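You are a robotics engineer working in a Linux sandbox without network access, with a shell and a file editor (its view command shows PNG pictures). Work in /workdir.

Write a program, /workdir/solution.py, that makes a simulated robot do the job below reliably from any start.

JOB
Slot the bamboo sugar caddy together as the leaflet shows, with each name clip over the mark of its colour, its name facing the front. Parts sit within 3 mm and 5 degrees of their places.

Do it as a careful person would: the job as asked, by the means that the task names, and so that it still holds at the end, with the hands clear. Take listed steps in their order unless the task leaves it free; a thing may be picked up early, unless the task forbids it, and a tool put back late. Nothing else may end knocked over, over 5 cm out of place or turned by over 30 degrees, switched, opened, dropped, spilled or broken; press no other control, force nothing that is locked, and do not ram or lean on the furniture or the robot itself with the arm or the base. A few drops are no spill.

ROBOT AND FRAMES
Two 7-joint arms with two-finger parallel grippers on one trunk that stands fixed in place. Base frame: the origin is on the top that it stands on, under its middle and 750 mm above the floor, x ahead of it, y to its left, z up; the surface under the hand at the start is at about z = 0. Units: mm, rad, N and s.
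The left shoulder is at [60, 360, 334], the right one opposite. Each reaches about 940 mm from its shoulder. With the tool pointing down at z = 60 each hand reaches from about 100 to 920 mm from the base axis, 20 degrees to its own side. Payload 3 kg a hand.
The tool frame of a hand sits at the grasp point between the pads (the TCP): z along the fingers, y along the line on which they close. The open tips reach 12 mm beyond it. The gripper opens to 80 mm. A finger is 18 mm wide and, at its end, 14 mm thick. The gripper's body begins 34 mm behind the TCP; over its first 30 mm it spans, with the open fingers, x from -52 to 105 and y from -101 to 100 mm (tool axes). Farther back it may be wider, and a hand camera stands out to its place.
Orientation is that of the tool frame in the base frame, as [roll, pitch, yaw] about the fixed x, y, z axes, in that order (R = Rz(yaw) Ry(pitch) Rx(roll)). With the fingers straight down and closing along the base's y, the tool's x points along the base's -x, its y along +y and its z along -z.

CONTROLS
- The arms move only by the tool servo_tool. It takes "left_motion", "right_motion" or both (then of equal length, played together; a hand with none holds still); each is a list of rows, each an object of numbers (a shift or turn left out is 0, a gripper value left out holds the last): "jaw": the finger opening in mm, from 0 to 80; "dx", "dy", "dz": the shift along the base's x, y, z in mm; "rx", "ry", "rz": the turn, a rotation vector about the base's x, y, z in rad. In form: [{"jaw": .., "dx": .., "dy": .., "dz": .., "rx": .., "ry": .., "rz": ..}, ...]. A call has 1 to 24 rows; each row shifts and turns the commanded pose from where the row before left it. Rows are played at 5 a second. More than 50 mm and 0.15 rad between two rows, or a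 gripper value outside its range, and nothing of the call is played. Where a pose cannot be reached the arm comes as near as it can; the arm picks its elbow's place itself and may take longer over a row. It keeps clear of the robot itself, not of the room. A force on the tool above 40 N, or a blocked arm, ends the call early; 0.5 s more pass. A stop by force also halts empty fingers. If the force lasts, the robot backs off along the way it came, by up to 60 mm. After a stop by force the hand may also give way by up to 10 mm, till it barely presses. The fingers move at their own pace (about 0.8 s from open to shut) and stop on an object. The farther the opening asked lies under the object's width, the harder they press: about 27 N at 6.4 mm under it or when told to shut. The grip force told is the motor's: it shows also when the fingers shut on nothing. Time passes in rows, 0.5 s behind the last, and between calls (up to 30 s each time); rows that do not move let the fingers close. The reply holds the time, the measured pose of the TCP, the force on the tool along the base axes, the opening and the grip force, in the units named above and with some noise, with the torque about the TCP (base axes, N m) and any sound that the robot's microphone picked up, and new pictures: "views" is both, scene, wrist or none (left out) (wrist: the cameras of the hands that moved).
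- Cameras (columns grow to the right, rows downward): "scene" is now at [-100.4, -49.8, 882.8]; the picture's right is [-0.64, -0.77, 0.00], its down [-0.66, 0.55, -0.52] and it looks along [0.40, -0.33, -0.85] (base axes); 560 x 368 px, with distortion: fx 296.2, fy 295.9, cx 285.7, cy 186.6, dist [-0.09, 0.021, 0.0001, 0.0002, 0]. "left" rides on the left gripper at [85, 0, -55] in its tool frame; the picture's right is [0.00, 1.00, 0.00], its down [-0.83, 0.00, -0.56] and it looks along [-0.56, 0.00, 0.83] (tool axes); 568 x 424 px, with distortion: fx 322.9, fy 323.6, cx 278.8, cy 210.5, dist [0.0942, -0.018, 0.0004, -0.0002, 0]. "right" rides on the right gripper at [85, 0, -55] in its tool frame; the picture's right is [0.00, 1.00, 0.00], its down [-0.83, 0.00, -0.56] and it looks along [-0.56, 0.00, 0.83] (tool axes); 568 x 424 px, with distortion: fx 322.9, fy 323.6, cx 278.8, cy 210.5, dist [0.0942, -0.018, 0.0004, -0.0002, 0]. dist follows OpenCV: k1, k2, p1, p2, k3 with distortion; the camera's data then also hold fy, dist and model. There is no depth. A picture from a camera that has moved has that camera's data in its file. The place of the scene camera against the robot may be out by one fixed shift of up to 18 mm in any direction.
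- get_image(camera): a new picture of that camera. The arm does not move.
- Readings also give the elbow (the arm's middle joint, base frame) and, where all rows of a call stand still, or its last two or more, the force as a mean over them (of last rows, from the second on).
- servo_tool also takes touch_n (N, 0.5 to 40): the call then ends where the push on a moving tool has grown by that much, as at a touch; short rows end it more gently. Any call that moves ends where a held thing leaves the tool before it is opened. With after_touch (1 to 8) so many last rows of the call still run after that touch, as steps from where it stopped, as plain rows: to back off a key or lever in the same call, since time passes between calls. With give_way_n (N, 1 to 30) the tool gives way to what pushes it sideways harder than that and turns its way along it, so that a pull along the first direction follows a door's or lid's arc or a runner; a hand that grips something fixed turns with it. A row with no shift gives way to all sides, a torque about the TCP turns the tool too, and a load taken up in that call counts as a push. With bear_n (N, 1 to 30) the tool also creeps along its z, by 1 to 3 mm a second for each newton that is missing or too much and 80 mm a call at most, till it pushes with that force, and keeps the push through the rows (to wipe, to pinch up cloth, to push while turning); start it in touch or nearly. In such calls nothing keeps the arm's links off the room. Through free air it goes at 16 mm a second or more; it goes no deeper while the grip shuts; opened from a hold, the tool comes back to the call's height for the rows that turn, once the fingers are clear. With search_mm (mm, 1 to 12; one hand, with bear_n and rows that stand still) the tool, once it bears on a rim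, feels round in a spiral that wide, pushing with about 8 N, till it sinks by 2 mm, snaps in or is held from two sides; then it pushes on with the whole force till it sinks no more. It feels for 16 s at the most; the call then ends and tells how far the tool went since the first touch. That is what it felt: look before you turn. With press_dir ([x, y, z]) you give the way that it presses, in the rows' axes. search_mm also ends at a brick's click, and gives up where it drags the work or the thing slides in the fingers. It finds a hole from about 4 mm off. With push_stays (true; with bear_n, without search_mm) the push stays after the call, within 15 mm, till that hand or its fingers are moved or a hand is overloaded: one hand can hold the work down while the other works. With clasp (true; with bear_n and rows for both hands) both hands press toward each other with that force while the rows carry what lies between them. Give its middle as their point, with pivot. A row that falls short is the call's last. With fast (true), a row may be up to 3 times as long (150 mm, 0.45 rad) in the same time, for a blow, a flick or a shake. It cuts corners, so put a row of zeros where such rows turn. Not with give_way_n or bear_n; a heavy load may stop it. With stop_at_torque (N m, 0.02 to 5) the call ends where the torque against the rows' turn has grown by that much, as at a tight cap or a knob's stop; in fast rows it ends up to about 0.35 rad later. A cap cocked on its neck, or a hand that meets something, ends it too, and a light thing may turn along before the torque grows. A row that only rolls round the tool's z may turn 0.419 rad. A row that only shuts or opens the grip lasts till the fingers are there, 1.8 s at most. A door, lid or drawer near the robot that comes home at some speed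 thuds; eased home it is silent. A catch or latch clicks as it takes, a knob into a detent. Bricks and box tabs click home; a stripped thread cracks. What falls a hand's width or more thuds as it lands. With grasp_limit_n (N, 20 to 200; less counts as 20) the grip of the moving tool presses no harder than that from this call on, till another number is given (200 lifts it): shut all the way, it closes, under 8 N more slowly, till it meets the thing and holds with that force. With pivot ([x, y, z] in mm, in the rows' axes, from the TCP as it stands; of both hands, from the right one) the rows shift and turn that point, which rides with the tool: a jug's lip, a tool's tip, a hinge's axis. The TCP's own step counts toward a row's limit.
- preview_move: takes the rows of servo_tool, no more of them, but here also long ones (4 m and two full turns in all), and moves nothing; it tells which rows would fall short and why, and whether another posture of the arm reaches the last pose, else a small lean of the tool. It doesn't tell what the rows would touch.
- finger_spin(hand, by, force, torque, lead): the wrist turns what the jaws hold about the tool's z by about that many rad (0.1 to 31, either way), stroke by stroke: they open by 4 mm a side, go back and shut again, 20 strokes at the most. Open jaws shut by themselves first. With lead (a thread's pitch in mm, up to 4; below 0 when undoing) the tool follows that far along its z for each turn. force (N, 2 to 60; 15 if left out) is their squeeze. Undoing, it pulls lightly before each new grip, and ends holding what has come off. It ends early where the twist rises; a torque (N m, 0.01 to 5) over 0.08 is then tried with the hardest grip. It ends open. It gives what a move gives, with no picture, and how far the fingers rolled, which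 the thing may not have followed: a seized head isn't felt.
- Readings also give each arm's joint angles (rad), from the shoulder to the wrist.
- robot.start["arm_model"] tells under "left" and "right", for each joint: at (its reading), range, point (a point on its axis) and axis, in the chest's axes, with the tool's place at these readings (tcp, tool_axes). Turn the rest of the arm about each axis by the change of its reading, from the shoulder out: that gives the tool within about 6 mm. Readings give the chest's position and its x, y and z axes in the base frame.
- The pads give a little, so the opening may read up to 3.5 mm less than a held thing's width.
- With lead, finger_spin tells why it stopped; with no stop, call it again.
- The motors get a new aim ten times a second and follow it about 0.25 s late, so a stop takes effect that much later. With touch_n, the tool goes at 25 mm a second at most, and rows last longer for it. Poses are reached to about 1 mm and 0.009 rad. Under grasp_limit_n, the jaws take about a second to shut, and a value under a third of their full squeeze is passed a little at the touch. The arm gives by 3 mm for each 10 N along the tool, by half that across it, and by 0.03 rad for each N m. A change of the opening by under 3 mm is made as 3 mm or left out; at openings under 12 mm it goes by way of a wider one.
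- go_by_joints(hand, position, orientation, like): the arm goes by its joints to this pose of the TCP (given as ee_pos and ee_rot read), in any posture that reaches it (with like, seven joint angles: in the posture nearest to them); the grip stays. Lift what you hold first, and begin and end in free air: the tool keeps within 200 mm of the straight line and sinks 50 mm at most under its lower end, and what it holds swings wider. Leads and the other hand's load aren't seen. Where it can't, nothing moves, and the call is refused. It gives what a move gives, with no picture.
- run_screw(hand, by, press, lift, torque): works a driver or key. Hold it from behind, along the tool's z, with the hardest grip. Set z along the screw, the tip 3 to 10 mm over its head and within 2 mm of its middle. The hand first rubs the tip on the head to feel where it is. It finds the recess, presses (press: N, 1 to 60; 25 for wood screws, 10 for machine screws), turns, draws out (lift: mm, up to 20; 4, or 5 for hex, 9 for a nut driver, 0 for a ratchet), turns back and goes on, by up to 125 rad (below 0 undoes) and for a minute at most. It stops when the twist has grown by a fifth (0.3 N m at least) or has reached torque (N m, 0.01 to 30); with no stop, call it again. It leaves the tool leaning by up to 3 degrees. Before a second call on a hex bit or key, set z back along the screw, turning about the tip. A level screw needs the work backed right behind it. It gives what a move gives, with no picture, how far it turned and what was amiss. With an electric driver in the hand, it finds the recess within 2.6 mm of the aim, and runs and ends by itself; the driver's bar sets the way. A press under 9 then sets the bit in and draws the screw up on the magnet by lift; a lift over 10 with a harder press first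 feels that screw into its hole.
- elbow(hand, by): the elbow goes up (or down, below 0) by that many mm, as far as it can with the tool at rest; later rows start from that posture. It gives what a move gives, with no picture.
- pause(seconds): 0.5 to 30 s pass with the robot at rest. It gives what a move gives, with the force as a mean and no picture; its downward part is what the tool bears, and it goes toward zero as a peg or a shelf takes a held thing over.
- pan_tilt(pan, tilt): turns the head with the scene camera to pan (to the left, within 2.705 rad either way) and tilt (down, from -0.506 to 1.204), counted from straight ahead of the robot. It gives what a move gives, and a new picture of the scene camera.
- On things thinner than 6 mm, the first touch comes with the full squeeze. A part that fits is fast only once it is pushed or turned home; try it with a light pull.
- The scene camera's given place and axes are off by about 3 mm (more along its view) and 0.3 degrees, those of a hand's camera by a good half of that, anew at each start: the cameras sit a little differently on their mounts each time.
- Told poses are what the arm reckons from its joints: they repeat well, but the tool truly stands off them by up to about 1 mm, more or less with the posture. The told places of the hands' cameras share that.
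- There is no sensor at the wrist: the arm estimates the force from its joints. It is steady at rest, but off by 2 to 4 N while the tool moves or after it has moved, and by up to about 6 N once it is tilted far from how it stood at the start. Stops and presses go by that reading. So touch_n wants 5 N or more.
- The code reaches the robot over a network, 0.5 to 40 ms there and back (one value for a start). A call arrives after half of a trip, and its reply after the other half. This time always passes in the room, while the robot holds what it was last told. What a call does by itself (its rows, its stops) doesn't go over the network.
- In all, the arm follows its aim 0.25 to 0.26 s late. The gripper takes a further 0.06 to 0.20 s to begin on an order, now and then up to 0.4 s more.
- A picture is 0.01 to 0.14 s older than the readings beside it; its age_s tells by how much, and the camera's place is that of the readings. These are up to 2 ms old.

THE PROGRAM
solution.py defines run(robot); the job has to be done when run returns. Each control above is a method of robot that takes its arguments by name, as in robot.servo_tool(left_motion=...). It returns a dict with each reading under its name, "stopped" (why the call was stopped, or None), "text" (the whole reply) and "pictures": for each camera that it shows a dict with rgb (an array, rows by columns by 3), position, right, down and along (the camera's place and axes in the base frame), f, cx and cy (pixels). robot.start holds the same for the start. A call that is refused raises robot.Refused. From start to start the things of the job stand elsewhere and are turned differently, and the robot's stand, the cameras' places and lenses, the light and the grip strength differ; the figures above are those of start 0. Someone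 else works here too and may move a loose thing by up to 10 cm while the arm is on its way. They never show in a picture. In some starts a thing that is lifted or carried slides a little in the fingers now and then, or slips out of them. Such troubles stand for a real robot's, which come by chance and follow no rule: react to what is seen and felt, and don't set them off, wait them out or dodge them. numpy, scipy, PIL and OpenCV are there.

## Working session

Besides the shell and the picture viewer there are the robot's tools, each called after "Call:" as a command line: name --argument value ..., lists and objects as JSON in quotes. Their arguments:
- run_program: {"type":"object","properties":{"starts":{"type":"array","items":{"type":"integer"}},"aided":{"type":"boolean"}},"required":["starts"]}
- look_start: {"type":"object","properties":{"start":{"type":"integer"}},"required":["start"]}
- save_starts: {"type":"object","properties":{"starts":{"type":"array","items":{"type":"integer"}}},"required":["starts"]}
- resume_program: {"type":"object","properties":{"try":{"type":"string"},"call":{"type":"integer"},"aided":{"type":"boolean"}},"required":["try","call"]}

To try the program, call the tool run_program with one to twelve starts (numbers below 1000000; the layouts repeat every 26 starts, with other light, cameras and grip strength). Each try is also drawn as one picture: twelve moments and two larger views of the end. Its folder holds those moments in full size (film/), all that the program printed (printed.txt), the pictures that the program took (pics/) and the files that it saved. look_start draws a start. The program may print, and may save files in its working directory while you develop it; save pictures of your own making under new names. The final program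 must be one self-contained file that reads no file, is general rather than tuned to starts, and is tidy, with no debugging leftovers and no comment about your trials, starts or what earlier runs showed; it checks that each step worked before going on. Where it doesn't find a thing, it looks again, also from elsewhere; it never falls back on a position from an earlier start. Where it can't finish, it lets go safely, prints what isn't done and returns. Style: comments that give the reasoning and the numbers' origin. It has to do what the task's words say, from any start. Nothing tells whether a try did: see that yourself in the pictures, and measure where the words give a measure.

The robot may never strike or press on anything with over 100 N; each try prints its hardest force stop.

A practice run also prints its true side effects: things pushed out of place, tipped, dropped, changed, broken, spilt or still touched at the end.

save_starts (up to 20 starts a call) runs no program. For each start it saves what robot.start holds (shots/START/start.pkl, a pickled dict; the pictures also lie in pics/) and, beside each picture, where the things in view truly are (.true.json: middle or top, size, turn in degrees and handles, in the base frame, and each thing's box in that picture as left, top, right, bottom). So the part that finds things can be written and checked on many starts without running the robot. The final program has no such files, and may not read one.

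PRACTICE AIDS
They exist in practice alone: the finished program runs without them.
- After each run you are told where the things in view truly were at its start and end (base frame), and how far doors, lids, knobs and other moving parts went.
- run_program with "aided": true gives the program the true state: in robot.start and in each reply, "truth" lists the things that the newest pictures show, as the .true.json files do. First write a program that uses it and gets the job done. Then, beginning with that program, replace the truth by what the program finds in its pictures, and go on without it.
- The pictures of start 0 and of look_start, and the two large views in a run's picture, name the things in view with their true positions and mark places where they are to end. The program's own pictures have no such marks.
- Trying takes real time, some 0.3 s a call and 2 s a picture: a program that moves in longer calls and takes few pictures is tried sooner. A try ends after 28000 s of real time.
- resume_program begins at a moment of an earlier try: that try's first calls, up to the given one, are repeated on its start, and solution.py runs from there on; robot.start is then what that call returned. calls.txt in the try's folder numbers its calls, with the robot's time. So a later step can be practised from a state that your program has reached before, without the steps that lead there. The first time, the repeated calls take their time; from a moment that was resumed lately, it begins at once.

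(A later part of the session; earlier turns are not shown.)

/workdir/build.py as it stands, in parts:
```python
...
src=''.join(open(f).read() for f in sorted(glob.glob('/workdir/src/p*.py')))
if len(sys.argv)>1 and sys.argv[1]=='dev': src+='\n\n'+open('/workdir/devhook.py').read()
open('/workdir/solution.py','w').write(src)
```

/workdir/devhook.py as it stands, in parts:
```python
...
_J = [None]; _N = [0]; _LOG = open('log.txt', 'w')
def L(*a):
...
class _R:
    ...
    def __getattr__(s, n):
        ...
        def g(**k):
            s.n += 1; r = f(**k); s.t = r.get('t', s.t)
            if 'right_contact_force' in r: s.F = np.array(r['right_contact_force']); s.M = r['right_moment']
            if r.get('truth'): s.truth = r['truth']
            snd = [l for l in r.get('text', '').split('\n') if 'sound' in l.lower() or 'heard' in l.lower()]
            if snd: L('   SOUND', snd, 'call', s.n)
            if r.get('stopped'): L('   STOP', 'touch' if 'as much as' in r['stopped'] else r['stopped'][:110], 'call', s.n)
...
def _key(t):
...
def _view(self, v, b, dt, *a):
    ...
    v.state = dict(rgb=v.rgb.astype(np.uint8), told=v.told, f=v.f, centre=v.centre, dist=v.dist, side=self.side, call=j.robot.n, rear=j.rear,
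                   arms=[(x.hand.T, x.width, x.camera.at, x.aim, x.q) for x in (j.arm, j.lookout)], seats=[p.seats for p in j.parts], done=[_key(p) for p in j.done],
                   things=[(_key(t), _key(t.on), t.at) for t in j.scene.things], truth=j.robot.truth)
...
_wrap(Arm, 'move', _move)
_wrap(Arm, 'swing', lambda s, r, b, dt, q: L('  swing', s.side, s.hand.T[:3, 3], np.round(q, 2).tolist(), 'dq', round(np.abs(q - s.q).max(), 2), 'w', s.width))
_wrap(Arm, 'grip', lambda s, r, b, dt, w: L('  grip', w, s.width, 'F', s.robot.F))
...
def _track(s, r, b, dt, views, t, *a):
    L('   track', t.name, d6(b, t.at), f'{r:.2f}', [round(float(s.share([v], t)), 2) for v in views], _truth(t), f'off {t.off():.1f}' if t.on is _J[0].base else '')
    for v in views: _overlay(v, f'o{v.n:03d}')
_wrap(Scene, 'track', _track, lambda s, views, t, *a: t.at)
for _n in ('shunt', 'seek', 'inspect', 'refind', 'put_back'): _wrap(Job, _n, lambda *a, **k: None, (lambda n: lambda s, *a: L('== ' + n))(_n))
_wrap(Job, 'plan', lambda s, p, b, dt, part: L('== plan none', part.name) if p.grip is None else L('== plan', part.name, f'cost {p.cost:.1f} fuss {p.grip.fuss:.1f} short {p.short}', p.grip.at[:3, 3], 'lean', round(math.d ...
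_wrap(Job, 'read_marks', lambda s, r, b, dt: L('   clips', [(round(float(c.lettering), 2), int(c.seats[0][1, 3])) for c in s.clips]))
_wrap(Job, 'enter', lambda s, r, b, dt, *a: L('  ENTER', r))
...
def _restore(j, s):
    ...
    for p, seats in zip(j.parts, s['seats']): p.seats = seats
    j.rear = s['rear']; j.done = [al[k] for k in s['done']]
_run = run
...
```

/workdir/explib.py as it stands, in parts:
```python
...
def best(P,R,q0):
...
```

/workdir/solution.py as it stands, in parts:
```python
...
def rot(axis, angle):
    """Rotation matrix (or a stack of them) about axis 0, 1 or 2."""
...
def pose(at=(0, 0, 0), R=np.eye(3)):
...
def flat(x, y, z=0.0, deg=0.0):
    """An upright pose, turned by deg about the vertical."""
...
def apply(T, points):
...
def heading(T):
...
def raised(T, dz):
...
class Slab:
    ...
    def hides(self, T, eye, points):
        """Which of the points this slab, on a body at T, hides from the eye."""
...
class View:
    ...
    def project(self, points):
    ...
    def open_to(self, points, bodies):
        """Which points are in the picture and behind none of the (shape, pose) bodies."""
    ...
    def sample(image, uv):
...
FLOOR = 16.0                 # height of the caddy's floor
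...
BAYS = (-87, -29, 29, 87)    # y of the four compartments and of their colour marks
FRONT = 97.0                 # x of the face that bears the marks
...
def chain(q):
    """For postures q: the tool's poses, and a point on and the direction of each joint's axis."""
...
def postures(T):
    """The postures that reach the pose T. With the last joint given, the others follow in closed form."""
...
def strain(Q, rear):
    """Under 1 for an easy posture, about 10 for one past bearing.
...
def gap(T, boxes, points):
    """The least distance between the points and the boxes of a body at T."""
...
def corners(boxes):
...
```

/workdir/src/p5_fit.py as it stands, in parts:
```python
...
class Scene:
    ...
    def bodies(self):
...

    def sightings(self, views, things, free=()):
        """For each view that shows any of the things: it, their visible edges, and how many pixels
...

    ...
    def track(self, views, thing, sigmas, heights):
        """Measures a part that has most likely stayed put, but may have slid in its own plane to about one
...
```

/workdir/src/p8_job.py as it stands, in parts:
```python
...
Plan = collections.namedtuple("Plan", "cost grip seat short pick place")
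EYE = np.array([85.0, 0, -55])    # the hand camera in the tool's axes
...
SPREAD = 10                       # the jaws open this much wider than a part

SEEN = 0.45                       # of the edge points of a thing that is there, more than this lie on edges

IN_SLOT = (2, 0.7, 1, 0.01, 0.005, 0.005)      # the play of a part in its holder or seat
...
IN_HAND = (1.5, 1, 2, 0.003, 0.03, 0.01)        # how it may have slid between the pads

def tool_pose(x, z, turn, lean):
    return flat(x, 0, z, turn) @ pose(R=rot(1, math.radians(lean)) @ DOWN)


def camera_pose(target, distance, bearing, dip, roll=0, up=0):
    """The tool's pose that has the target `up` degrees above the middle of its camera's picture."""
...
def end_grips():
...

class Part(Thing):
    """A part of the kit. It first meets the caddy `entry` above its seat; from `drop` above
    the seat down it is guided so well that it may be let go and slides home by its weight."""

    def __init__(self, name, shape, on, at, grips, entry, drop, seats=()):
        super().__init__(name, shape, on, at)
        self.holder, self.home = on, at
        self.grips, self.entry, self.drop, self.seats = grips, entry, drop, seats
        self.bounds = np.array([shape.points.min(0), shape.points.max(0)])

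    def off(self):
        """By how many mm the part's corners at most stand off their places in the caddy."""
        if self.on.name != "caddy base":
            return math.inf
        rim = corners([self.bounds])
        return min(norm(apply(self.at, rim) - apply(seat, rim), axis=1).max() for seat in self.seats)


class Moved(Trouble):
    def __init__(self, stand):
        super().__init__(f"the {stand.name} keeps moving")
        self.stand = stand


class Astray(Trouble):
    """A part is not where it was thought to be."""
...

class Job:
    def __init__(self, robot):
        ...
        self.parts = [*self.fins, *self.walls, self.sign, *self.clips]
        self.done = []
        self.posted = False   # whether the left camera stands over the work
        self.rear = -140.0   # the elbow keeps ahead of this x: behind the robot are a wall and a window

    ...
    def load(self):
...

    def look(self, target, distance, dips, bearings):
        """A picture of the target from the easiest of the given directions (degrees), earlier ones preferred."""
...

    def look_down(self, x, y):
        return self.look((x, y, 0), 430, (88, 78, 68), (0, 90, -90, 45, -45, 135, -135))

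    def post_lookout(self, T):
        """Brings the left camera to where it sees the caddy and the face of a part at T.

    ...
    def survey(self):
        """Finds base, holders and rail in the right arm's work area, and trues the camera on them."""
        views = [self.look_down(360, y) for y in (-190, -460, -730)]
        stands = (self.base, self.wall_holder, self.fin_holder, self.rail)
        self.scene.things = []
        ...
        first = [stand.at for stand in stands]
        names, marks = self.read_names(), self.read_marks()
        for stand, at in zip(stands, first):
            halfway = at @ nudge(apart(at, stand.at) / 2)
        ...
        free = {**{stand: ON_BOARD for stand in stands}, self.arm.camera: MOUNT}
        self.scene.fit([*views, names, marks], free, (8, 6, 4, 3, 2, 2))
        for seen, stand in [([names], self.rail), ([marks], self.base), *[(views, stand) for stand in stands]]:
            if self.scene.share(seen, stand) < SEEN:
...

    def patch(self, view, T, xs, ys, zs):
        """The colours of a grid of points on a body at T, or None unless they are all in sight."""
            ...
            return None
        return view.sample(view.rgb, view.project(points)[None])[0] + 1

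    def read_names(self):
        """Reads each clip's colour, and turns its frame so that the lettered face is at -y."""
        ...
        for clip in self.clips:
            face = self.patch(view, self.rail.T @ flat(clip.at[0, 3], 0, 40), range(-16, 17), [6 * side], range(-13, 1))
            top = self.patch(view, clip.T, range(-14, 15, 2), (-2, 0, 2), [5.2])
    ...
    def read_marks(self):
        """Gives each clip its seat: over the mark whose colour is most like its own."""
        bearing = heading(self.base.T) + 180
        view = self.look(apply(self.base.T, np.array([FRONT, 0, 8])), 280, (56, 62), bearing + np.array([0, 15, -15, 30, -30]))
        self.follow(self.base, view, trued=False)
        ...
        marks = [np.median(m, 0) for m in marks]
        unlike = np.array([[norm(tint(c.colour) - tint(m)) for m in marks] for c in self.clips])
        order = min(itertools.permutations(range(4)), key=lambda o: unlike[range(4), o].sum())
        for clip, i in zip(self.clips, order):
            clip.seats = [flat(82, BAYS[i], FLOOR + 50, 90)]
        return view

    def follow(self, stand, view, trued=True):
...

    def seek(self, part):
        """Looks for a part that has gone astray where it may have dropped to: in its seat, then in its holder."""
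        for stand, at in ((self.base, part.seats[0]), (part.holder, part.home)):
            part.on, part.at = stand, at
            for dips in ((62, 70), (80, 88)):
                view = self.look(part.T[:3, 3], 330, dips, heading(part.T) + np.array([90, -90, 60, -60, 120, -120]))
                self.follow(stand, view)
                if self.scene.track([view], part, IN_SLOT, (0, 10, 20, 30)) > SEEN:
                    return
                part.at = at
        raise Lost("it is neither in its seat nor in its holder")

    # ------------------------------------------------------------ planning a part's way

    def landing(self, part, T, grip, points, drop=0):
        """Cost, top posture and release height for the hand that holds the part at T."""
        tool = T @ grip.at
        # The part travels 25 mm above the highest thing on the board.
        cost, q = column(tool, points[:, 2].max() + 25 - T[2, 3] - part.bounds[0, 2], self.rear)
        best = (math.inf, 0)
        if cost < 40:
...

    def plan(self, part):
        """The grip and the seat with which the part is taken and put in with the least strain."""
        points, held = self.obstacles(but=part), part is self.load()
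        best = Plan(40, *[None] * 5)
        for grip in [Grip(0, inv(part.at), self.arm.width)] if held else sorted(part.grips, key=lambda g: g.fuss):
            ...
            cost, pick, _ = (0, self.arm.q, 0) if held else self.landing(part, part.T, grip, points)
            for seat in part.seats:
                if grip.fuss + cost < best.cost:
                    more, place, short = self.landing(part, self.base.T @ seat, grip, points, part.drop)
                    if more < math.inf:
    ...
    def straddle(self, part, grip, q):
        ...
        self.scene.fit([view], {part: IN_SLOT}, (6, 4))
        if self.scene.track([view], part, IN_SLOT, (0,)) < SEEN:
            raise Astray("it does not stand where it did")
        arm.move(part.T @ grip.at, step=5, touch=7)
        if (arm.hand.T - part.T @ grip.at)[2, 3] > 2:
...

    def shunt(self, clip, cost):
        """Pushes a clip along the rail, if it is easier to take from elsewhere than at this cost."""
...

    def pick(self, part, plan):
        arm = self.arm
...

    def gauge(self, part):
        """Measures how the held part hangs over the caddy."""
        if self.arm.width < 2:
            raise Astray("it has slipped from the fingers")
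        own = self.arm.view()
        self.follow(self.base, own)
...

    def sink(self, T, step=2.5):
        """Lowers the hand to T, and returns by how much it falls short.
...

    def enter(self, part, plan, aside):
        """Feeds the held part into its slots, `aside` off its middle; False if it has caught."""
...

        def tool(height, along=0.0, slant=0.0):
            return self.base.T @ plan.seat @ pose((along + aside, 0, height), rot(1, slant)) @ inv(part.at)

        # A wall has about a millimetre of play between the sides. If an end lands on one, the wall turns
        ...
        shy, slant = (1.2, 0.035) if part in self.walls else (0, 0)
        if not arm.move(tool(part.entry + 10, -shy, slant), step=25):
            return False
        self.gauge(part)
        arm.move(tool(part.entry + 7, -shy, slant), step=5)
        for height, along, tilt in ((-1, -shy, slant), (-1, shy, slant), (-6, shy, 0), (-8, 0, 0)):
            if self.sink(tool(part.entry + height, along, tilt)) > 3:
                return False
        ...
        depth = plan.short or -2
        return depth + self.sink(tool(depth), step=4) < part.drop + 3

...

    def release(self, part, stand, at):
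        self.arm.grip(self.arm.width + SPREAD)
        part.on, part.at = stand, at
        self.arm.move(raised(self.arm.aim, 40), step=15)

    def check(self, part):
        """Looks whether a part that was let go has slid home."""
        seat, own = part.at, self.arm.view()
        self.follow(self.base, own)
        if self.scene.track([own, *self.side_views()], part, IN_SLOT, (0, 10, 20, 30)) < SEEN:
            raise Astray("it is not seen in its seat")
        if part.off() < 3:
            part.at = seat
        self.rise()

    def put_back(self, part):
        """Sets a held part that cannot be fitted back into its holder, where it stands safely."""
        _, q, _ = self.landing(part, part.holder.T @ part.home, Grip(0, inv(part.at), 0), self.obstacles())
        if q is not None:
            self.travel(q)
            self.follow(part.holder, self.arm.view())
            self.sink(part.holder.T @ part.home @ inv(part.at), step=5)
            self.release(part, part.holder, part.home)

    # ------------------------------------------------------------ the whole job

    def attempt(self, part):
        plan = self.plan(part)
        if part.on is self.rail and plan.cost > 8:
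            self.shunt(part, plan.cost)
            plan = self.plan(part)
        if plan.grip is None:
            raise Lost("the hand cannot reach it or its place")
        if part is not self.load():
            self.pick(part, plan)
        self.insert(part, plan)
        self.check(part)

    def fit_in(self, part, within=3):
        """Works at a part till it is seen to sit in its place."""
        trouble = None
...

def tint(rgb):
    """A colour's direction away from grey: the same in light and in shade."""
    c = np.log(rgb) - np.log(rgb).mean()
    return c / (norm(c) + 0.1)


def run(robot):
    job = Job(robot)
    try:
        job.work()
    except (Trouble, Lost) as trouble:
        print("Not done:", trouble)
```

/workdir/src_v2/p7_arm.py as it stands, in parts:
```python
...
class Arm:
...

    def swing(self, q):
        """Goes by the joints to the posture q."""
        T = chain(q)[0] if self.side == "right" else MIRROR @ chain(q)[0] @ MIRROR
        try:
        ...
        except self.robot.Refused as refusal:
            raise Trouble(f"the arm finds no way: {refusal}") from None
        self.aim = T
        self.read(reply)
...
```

```bash
cd /workdir && cp -r src src_v3 && cat > /tmp/ed.py <<'E'
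import re
def sub(path, old, new, n=1):
    s = open(path).read(); assert s.count(old) == n, (s.count(old), old); open(path, 'w').write(s.replace(old, new))
def between(path, a, b, new):
    s = open(path).read(); i = s.index(a); k = s.index(b, i) if b else len(s); open(path, 'w').write(s[:i] + new + s[k:])
E
cat > /tmp/e1.py <<'E'
exec(open('/tmp/ed.py').read())
P='src/p7_arm.py'
between(P,'    def swing(self, q):','        T = chain(q)[0] if','''    def swing(self, q, splits=2):
        """Goes by the joints to the posture q. A swing that is refused is tried in halves."""
''')
sub(P,'''            raise Trouble(f"the arm finds no way: {refusal}") from None
''','''            if not splits:
                raise Trouble(f"the arm finds no way: {refusal}") from None
            self.swing((self.q + q) / 2, splits - 1)
            return self.swing(q, splits - 1)
''')
P='src/p5_fit.py'
sub(P,'''    def sightings(self''','''    def hidden(self, eye, points):
        """The share of the points that something hides from the eye."""
        return np.any([slab.hides(T, eye, points) for shape, T in self.bodies() for slab in shape.slabs], 0).mean()

    def sightings(self''')
P='src/p8_job.py'
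between(P,'class Part(Thing):','class Job:','''class Part(Thing):
    """A part of the kit. It first meets the caddy `entry` above its seat; from `drop` above
    the seat down it is guided so well that it may be let go and slides home by its weight."""

    def __init__(self, name, shape, holder, home, grips, entry, drop, seats=()):
        super().__init__(name, shape, holder, home)
        self.holder, self.home = holder, home
        self.grips, self.entry, self.drop, self.seats = grips, entry, drop, seats
        self.bounds = np.array([shape.points.min(0), shape.points.max(0)])
        self.sure = True   # False while its place is assumed rather than seen


class Moved(Trouble):
    """The base, a holder or the rail is not where it was."""

    def __init__(self, stand):
        super().__init__(f"the {stand.name} is not where it was")
        self.stand = stand


class Lost(Exception):
    """A step cannot be done, and trying again would not help."""


''')
sub(P,'''        self.done = []
''','')
between(P,'    def look(self, target','    def look_down','''    def look(self, target, distance, dips, bearings, sights=None):
        """A picture of the target from the easiest of the given directions (degrees), earlier ones preferred.

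        Above all, nothing should hide the points `sights`.
        """
        points, options = self.obstacles()[::3], []
        for (i, dip), (j, bearing) in itertools.product(enumerate(dips), enumerate(bearings)):
            T = camera_pose(target, distance, bearing, dip)
            Q = postures(T)
            if len(Q) and gap(T, self.bulk(), points) > 35:
                cost = strain(Q, self.rear) + 0.2 * norm(Q - self.arm.q, axis=1)
                hidden = 0 if sights is None else self.scene.hidden(apply(T, EYE), sights)
                options.append((cost.min() + i + 0.3 * j + 100 * hidden, Q[cost.argmin()]))
        if not options:
            raise Trouble("there is no place to look from")
        self.travel(min(options, key=lambda o: o[0])[1])
        return self.arm.view()

''')
sub(P,'''    def post_lookout(self''','''    def look_at_front(self, sights=None):
        bearings = heading(self.base.T) + 180 + np.array([0, 15, -15, 30, -30, 50, -50])
        return self.look(apply(self.base.T, np.array([FRONT, 0, 30])), 275, (54, 61, 68, 75), bearings, sights)

    def post_lookout(self''')
sub(P,'''        views = [self.look_down(360, y) for y in (-190, -460, -730)]
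''','''        # Three pictures cover the area. A fourth, from farther out, shows what stands close behind the caddy.
        views = [self.look_down(x, y) for x, y in ((360, -190), (360, -460), (360, -730), (520, -460))]
''')
sub(P,'''        names, marks = self.read_names(), self.read_marks()
''','''        names, front = self.read_names(), self.look_at_front()
        self.follow(self.base, front, trued=False)
''')
sub(P,'[*views, names, marks]','[*views, names, front]')
sub(P,'([marks], self.base)','([front], self.base)')
between(P,'    def patch(self','    def read_names','''    def patch(self, view, points):
        """The colours of the points."""
        if view.open_to(points, self.scene.bodies()).mean() < 0.9:
            raise Trouble("a clip or a mark is out of sight")
        return view.sample(view.rgb, view.project(points)[None])[0] + 1

''')
between(P,'            face = self.patch(','        return view','''            x = clip.at[0, 3]
            face = self.patch(view, grid(self.rail.T @ flat(x, 0, 40), range(-16, 17), [6 * side], range(-13, 1)))
            clip.colour = np.median(self.patch(view, grid(clip.T, range(-14, 15, 2), (-2, 0, 2), [5.2])), 0)
            # White letters make a part of the face much paler than the rest of it.
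            pale = face.min(1) / face.max(1)
            lettered = np.percentile(pale, 92) - np.percentile(pale, 25) > 0.1
            clip.at = clip.home = flat(x, 0, 40, 0 if lettered == (side < 0) else 180)
''')
between(P,'''        bearing = heading(self.base.T) + 180
        view = self.look(apply(self.base.T, np.array([FRONT, 0, 8]))''','        unlike =','''        def spots():
            return [grid(self.base.T, [FRONT + 0.5], range(y - 9, y + 10, 2), (6.5, 8, 9.5)) for y in BAYS]

        view = self.look_at_front(np.concatenate(spots()))
        self.follow(self.base, view)
        marks = [np.median(self.patch(view, points), 0) for points in spots()]
''')
sub(P,'''            clip.seats = [flat(82, BAYS[i], FLOOR + 50, 90)]
        return view
''','''            clip.seats = [flat(82, BAYS[i], FLOOR + 50, 90)]
''')
between(P,'    def seek(self','    # ------------------------------------------------------------ planning','''    def seek(self, part):
        """Looks for a part that has gone astray where it may have dropped to: in its seat, then in its holder."""
        for stand, at in ((self.base, part.seats[0]), (part.holder, part.home)):
            for dips in ((62, 70), (80, 88)):
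                part.on, part.at = stand, at
                view = self.look(part.T[:3, 3], 330, dips, heading(part.T) + np.array([90, -90, 60, -60, 120, -120]))
                self.follow(stand, view)
                part.sure = self.scene.track([view], part, IN_SLOT, (0, 10, 20, 30)) > SEEN
                if part.sure:
                    return
        raise Lost("it is neither in its seat nor in its holder")

    def off(self, part):
        """By how many mm the part's corners at most stand off their places in the caddy."""
        if part.on is not self.base or not part.sure:
            return math.inf
        rim = corners([part.bounds])
        return min(norm(apply(part.at, rim) - apply(seat, rim), axis=1).max() for seat in part.seats)

''')
between(P,'    def plan(self, part):','        best = Plan(40','''    def plan(self, part, home=None):
        """The grip and the seat with which the part is taken and put in with the least strain.

        With `home`, it goes to that pose in its holder instead. Where there is no way, the grip is None.
        """
        stand, seats, drop = (self.base, part.seats, part.drop) if home is None else (part.holder, [home], 0)
        points, held = self.obstacles(but=part), part is self.load()
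''')
sub(P,'''            for seat in part.seats:
                if grip.fuss + cost < best.cost:
                    more, place, short = self.landing(part, self.base.T @ seat, grip, points, part.drop)''','''            for seat in seats:
                if grip.fuss + cost < best.cost:
                    more, place, short = self.landing(part, stand.T @ seat, grip, points, drop)''')
sub(P,'''        if self.scene.track([view], part, IN_SLOT, (0,)) < SEEN:
            raise Astray("it does not stand where it did")
''','''        part.sure = self.scene.track([view], part, IN_SLOT, (0,)) > SEEN
        if not part.sure:
            raise Trouble("it does not stand where it did")
''')
between(P,'    def shunt(self','    def pick(self','''    def rearrange(self, clip):
        """Makes a clip easier to fit: pushes it to an end of the rail, turns it round on it, or both.

        With the caddy close to the rail, the hand has room across the rail only beyond the caddy's corner,
        and only leaning away from it. That lean may be just the wrong one for the clip's seat.
        """
        here, offers, about = clip.at, [], flat(0, 0, 0, 180)
        others = [c.at[0, 3] - here[0, 3] for c in self.clips if c.on is self.rail and c is not clip]
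        for way in (0, -115 - here[0, 3], 115 - here[0, 3]):
            if way == 0 or not any(min(way, 0) - 45 < other < max(way, 0) + 45 for other in others):
                clip.at, toll = flat(way, 0) @ here, 3 if way else 0
                offers.append((toll + self.plan(clip).cost, way, False))
                toll += 3 + self.plan(clip, clip.at @ about).cost
                clip.at = clip.at @ about
                offers.append((toll + self.plan(clip).cost, way, True))
        clip.at = here
        _, way, turn = min(offers)
        if way:
            self.shunt(clip, way)
        plan = self.plan(clip, clip.at @ about)
        if turn and plan.grip:
            self.pick(clip, plan)
            clip.home = plan.seat
            self.put_back(clip)

    def shunt(self, clip, way):
        """Pushes a clip that many mm along the rail."""
        arm, points, pushes = self.arm, self.obstacles(but=clip), []
        for grip in end_grips():
            stops = [self.landing(clip, self.rail.T @ flat(x, 0) @ clip.at, grip, points)
                     for x in np.linspace(0, way, 5)]
            pushes.append((grip.fuss + max(stop[0] for stop in stops), grip, stops[0][1]))
        cost, grip, q = min(pushes, key=lambda p: p[0])
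        if cost == math.inf:
            return
        self.straddle(clip, grip, q)
        # One open finger does the pushing, once it has closed the gap of half the spread.
        along, play, begin = self.rail.T[:3, 0] * np.sign(way), SPREAD / 2, arm.hand.T[:3, 3]
        arm.move(pose(along * (abs(way) + play)) @ raised(arm.aim, 0.5), step=5, touch=7)
        gone = max((arm.hand.T[:3, 3] - begin) @ along - play, 0)
        clip.at = clip.home = flat(gone * np.sign(way), 0) @ clip.at
        arm.move(pose(-play * along) @ arm.aim)
        self.rise()

''')
sub(P,'''    def gauge(self, part):
        """Measures how the held part hangs over the caddy."""
        if self.arm.width < 2:
            raise Astray("it has slipped from the fingers")
''','''    def feel(self, part):
        """Makes sure that the fingers still have the part between them."""
        if self.arm.width < 2:
            part.on, part.at, part.sure = part.holder, part.home, False
            raise Trouble("it has slipped from the fingers")

    def gauge(self, part):
        """Measures how the held part hangs over the caddy."""
        self.feel(part)
''')
between(P,'    def sink(self','    def enter(self','''    def sink(self, part, T, step=2.5):
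        """Lowers the held part to the pose T, and returns by how much it falls short.

        A brush with a bevel ends a move too, so it goes on for as long as it gets deeper.
        """
        while True:
            before = part.T[2, 3]
            through = self.arm.move(T @ inv(part.at), step=step, touch=15)
            self.feel(part)
            height = part.T[2, 3]
            if through or height - T[2, 3] < 2.5 or before - height < 1:
                return height - T[2, 3]

''')
sub(P,'''        def tool(height, along=0.0, slant=0.0):
            return self.base.T @ plan.seat @ pose((along + aside, 0, height), rot(1, slant)) @ inv(part.at)
''','''        def above(height, along=0.0, slant=0.0):
            return self.base.T @ plan.seat @ pose((along + aside, 0, height), rot(1, slant))
''')
sub(P,'arm.move(tool(part.entry + 10, -shy, slant), step=25)','arm.move(above(part.entry + 10, -shy, slant) @ inv(part.at), step=25)')
sub(P,'arm.move(tool(part.entry + 7, -shy, slant), step=5)','arm.move(above(part.entry + 7, -shy, slant) @ inv(part.at), step=5)')
sub(P,'self.sink(tool(part.entry + height, along, tilt))','self.sink(part, above(part.entry + height, along, tilt))')
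sub(P,'self.sink(tool(depth), step=4)','self.sink(part, above(depth), step=4)')
between(P,'    def release(self',None,'''    def release(self, part, stand, at):
        self.arm.grip(self.arm.width + SPREAD)
        part.on, part.at = stand, at
        self.arm.move(raised(self.arm.aim, 40), step=15)

    def check(self, part):
        """Looks whether a part that was let go has slid home."""
        seat, own, part.sure = part.at, self.arm.view(), False
        self.follow(self.base, own)
        part.sure = self.scene.track([own, *self.side_views()], part, IN_SLOT, (0, 10, 20, 30)) > SEEN
        if self.off(part) < TOLERANCE:
            part.at = seat
        self.rise()

    def put_back(self, part):
        """Sets the held part into its holder."""
        plan = self.plan(part, part.home)
        if not plan.grip:
            raise Trouble("there is no way back to its holder")
        self.travel(plan.place)
        self.follow(part.holder, self.arm.view())
        self.arm.move(raised(part.holder.T @ part.home, 45) @ inv(part.at), step=25)
        view = self.arm.view()
        self.follow(part.holder, view)
        self.scene.track([view], part, IN_HAND, (0, -10))
        if self.sink(part, part.holder.T @ part.home, step=4) > 6:
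            raise Trouble("it does not go back into its holder")
        self.release(part, part.holder, part.home)
        self.rise()

    def let_go(self):
        """Frees the hand after a step has failed: its part goes back, or else is set down where it hangs."""
        part = self.load()
        if part:
            try:
                self.insist(self.put_back, part, tries=3)
            except Lost:
                self.arm.move(raised(self.arm.aim, -part.T[2, 3]), step=5, touch=7)
                self.release(part, None, part.T)

    # ------------------------------------------------------------ the whole job

    def insist(self, step, *arguments, tries=7):
        """Takes a step till it works out. Between the tries it finds again what someone has moved."""
        trouble = None
        for _ in range(tries):
            try:
                if trouble:
                    self.rise()
                if isinstance(trouble, Moved):
                    self.refind(trouble.stand)
                return step(*arguments)
            except Trouble as new:
                trouble = new
        raise Lost(trouble)

    def fit_in(self, part, within=TOLERANCE):
        """Brings a part into its seat, from wherever it is, unless it is within so many mm of it."""
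        if not part.sure:
            self.seek(part)
        if self.off(part) < within:
            return
        if part is self.load() and not self.plan(part).grip:
            self.put_back(part)
        plan = self.plan(part)
        if part.on is self.rail and plan.cost > 8:
            self.rearrange(part)
            plan = self.plan(part)
        if not plan.grip:
            raise Lost("the hand cannot reach it or its place")
        if part is not self.load():
            self.pick(part, plan)
        self.insert(part, plan)
        self.check(part)
        if self.off(part) >= TOLERANCE:
            raise Trouble("it does not slide home")

    def inspect(self, clips):
        """Measures the clips from the front, where a shift along the wall shows best."""
        view = self.look_at_front()
        self.follow(self.base, view)
        for clip in clips:
            clip.sure = self.scene.track([view], clip, IN_SLOT, (0,)) > SEEN

    def work(self):
        self.insist(self.survey)
        # The leaflet's order. Each plate slots over those before it, so the job ends with one that fails.
        for part in [*self.fins, *self.walls, self.sign]:
            self.insist(self.fit_in, part)
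        self.insist(self.read_marks)
        # The caddy's high back is what stands in the hand's way, so the clip farthest from it goes first.
        back = apply(self.base.T, np.array([-FRONT, 0, 0]))
        clips = sorted(self.clips, key=lambda c: -norm(c.T[:3, 3] - back))
        # Nothing stops a clip along its wall, so one that is seen to be 2 mm off is set again.
        for _ in range(3):
            for clip in list(clips):
                try:
                    self.insist(self.fit_in, clip, 2)
                except Lost as reason:
                    print(f"A {clip.name} cannot be fitted: {reason}")
                    clips.remove(clip)
                    self.let_go()
                    self.rise()
            self.insist(self.inspect, clips)
            if all(self.off(clip) < 2 for clip in clips):
                return


def run(robot):
    job = Job(robot)
    try:
        job.work()
    except (Trouble, Lost) as reason:
        print(f"The job is broken off: {reason}")
        job.let_go()
        job.arm.move(raised(job.arm.aim, 50))
    undone = [part.name for part in job.parts if job.off(part) >= TOLERANCE]
    print(f"Not in place: {', '.join(undone)}." if undone else "All parts were seen in their places.")
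''')
sub(P,'''def tool_pose(''','''def tint(rgb):
    """A colour's direction away from grey: the same in light and in shade."""
    c = np.log(rgb) - np.log(rgb).mean()
    return c / (norm(c) + 0.1)


def grid(T, xs, ys, zs):
    """A grid of points on a body at T."""
    return apply(T, np.array(list(itertools.product(xs, ys, zs)), float))


def tool_pose(''')
sub(P,'''SEEN = 0.45 ''','''TOLERANCE = 3.0                   # the job allows a part to sit this many mm off its place
SEEN = 0.45 ''')
P='devhook.py'
sub(P,"done=[_key(p) for p in j.done],","")
sub(P,"; j.done = [al[k] for k in s['done']]","")
sub(P,"f'off {t.off():.1f}' if t.on is _J[0].base else ''","f'off {min(norm(apply(t.at, corners([t.bounds])) - apply(st, corners([t.bounds])), axis=1).max() for st in t.seats):.1f}' if t.on is _J[0].base else ''")
sub(P,"lambda s, r, b, dt, q: L('  swing'","lambda s, r, b, dt, q, *a: L('  swing'")
sub(P,"('shunt', 'seek'","('shunt', 'rearrange', 'let_go', 'seek'")
sub(P,"lambda s, *a: L('== ' + n)","lambda s, *a: L('== ' + n, *[x for x in a if isinstance(x, float)])")
sub(P,"lambda s, p, b, dt, part: L('== plan none'","lambda s, p, b, dt, part, *a: L('== plan none'")
sub(P,"[(round(float(c.lettering), 2), int(c.seats[0][1, 3])) for c in s.clips]))","[(round(heading(c.at)), int(c.seats[0][1, 3])) for c in s.clips]))\n_wrap(Job, 'patch', lambda s, r, b, dt, *a: L('   patch', np.median(r, 0), round(float(np.subtract(*np.percentile(r.min(1) / r.max(1), (92, 25)))), 2)))")
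sub(P,"L('   SOUND'","L('   SOUND'")
sub(P,"            s.n += 1; r = f(**k); s.t","            s.n += 1\n            try: r = f(**k)\n            except s._r.Refused as e:\n                L('   REFUSED', n, e); raise\n            s.t")
E
python3 /tmp/e1.py && grep -n "Astray\|\.off()\|self.done" src/*.py; python3 build.py dev && python3 -m pyflakes solution.py 2>&1 | head; awk 'length>120{print FILENAME": "FNR}' src/*.py
```

```text
python3.13: No module named pyflakes
src/p8_job.py: 48
```

Call:
run_program --starts '[11,19]' --aided true

```text
start 11: the program ran to its end; ended at 781 s after 452 calls; force stops 0; side effects: none; picture: runs/017_start11/film.png
truly, at the start (base frame, mm): caddy base middle [324.0, -417.0, 84.0], turned 3.0 degrees; stepped fin middle [332.0, -728.0, 71.0], turned -180.0 degrees; stepped fin middle [331.0, -663.0, 71.0], turned -180.0 degrees; stepped fin middle [331.0, -598.0, 71.0], turned -180.0 degrees; low cross wall middle [464.0, -102.0, 38.0], turned 90.0 degrees; middle cross wall middle [314.0, -103.0, 51.0], turned 90.0 degrees; high cross wall middle [234.0, -103.0, 63.0], turned 90.0 degrees; header sign middle [394.0, -102.0, 40.0], turned 90.0 degrees; name clip middle [485.0, -377.0, 39.0], turned 90.0 degrees; name clip middle [486.0, -517.0, 39.0], turned 90.0 degrees; name clip middle [485.0, -307.0, 39.0], turned 90.0 degrees; name clip middle [486.0, -447.0, 39.0], turned 90.0 degrees; long grey board middle [350.0, -393.0, 4.0], turned 90.0 degrees; clip rail middle [485.0, -412.0, 28.0], turned 90.0 degrees; fin holder middle [331.0, -663.0, 17.0], turned 90.0 degrees; wall holder middle [349.0, -103.0, 17.0], turned 90.0 degrees
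truly, at the end (base frame, mm): caddy base middle [325.0, -417.0, 84.0], turned 3.0 degrees; stepped fin middle [267.0, -420.0, 69.0], turned 94.0 degrees; stepped fin middle [325.0, -417.0, 69.0], turned 94.0 degrees; stepped fin middle [383.0, -413.0, 69.0], turned 94.0 degrees; low cross wall middle [330.0, -498.0, 49.0], turned 3.0 degrees; middle cross wall middle [324.0, -417.0, 62.0], turned 3.0 degrees; high cross wall middle [320.0, -335.0, 74.0], turned 3.0 degrees; header sign middle [320.0, -335.0, 152.0], turned 3.0 degrees; name clip middle [242.0, -504.0, 65.0], turned 3.0 degrees; name clip middle [300.0, -500.0, 65.0], turned 3.0 degrees; name clip middle [359.0, -497.0, 65.0], turned 3.0 degrees; name clip middle [416.0, -493.0, 65.0], turned 4.0 degrees; fin holder middle [331.0, -664.0, 17.0], turned 90.0 degrees; long grey board middle [350.0, -393.0, 4.0], turned 90.0 degrees; clip rail middle [484.0, -420.0, 28.0], turned 90.0 degrees; leaflet middle [35.0, -735.0, 133.0], turned 84.0 degrees
All parts were seen in their places.
calls 452 t 780.7 cpu 188

start 19: the program ran to its end; ended at 692 s after 427 calls; force stops 0; side effects: none; picture: runs/017_start19/film.png
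truly, at the start (base frame, mm): caddy base middle [362.0, -496.0, 84.0], turned -7.0 degrees; stepped fin middle [380.0, -801.0, 71.0], turned 180.0 degrees; stepped fin middle [380.0, -736.0, 71.0], turned 180.0 degrees; stepped fin middle [381.0, -671.0, 71.0], turned 180.0 degrees; low cross wall middle [520.0, -177.0, 38.0], turned 90.0 degrees; middle cross wall middle [370.0, -176.0, 51.0], turned 90.0 degrees; high cross wall middle [290.0, -176.0, 63.0], turned 90.0 degrees; header sign middle [450.0, -177.0, 40.0], turned 90.0 degrees; name clip middle [538.0, -453.0, 39.0], turned 90.0 degrees; name clip middle [537.0, -593.0, 39.0], turned 90.0 degrees; name clip middle [538.0, -383.0, 39.0], turned 90.0 degrees; name clip middle [537.0, -523.0, 39.0], turned 90.0 degrees; long grey board middle [402.0, -466.0, 4.0], turned 90.0 degrees; clip rail middle [537.0, -488.0, 28.0], turned 90.0 degrees; fin holder middle [380.0, -736.0, 17.0], turned 90.0 degrees; wall holder middle [405.0, -176.0, 17.0], turned 90.0 degrees
truly, at the end (base frame, mm): caddy base middle [362.0, -496.0, 84.0], turned -7.0 degrees; stepped fin middle [305.0, -489.0, 69.0], turned 83.0 degrees; stepped fin middle [362.0, -497.0, 69.0], turned 83.0 degrees; stepped fin middle [420.0, -504.0, 69.0], turned 83.0 degrees; low cross wall middle [352.0, -578.0, 49.0], turned -7.0 degrees; middle cross wall middle [362.0, -496.0, 62.0], turned -7.0 degrees; high cross wall middle [373.0, -415.0, 74.0], turned -7.0 degrees; header sign middle [373.0, -415.0, 152.0], turned -7.0 degrees; name clip middle [265.0, -567.0, 65.0], turned -7.0 degrees; name clip middle [324.0, -574.0, 65.0], turned -7.0 degrees; name clip middle [380.0, -581.0, 65.0], turned -7.0 degrees; name clip middle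 [438.0, -589.0, 65.0], turned -7.0 degrees; fin holder middle [380.0, -736.0, 17.0], turned 90.0 degrees; long grey board middle [403.0, -467.0, 4.0], turned 90.0 degrees; leaflet middle [41.0, -704.0, 133.0], turned 102.0 degrees; clip rail middle [536.0, -493.0, 28.0], turned 90.0 degrees
All parts were seen in their places.
calls 427 t 692.4 cpu 147
```

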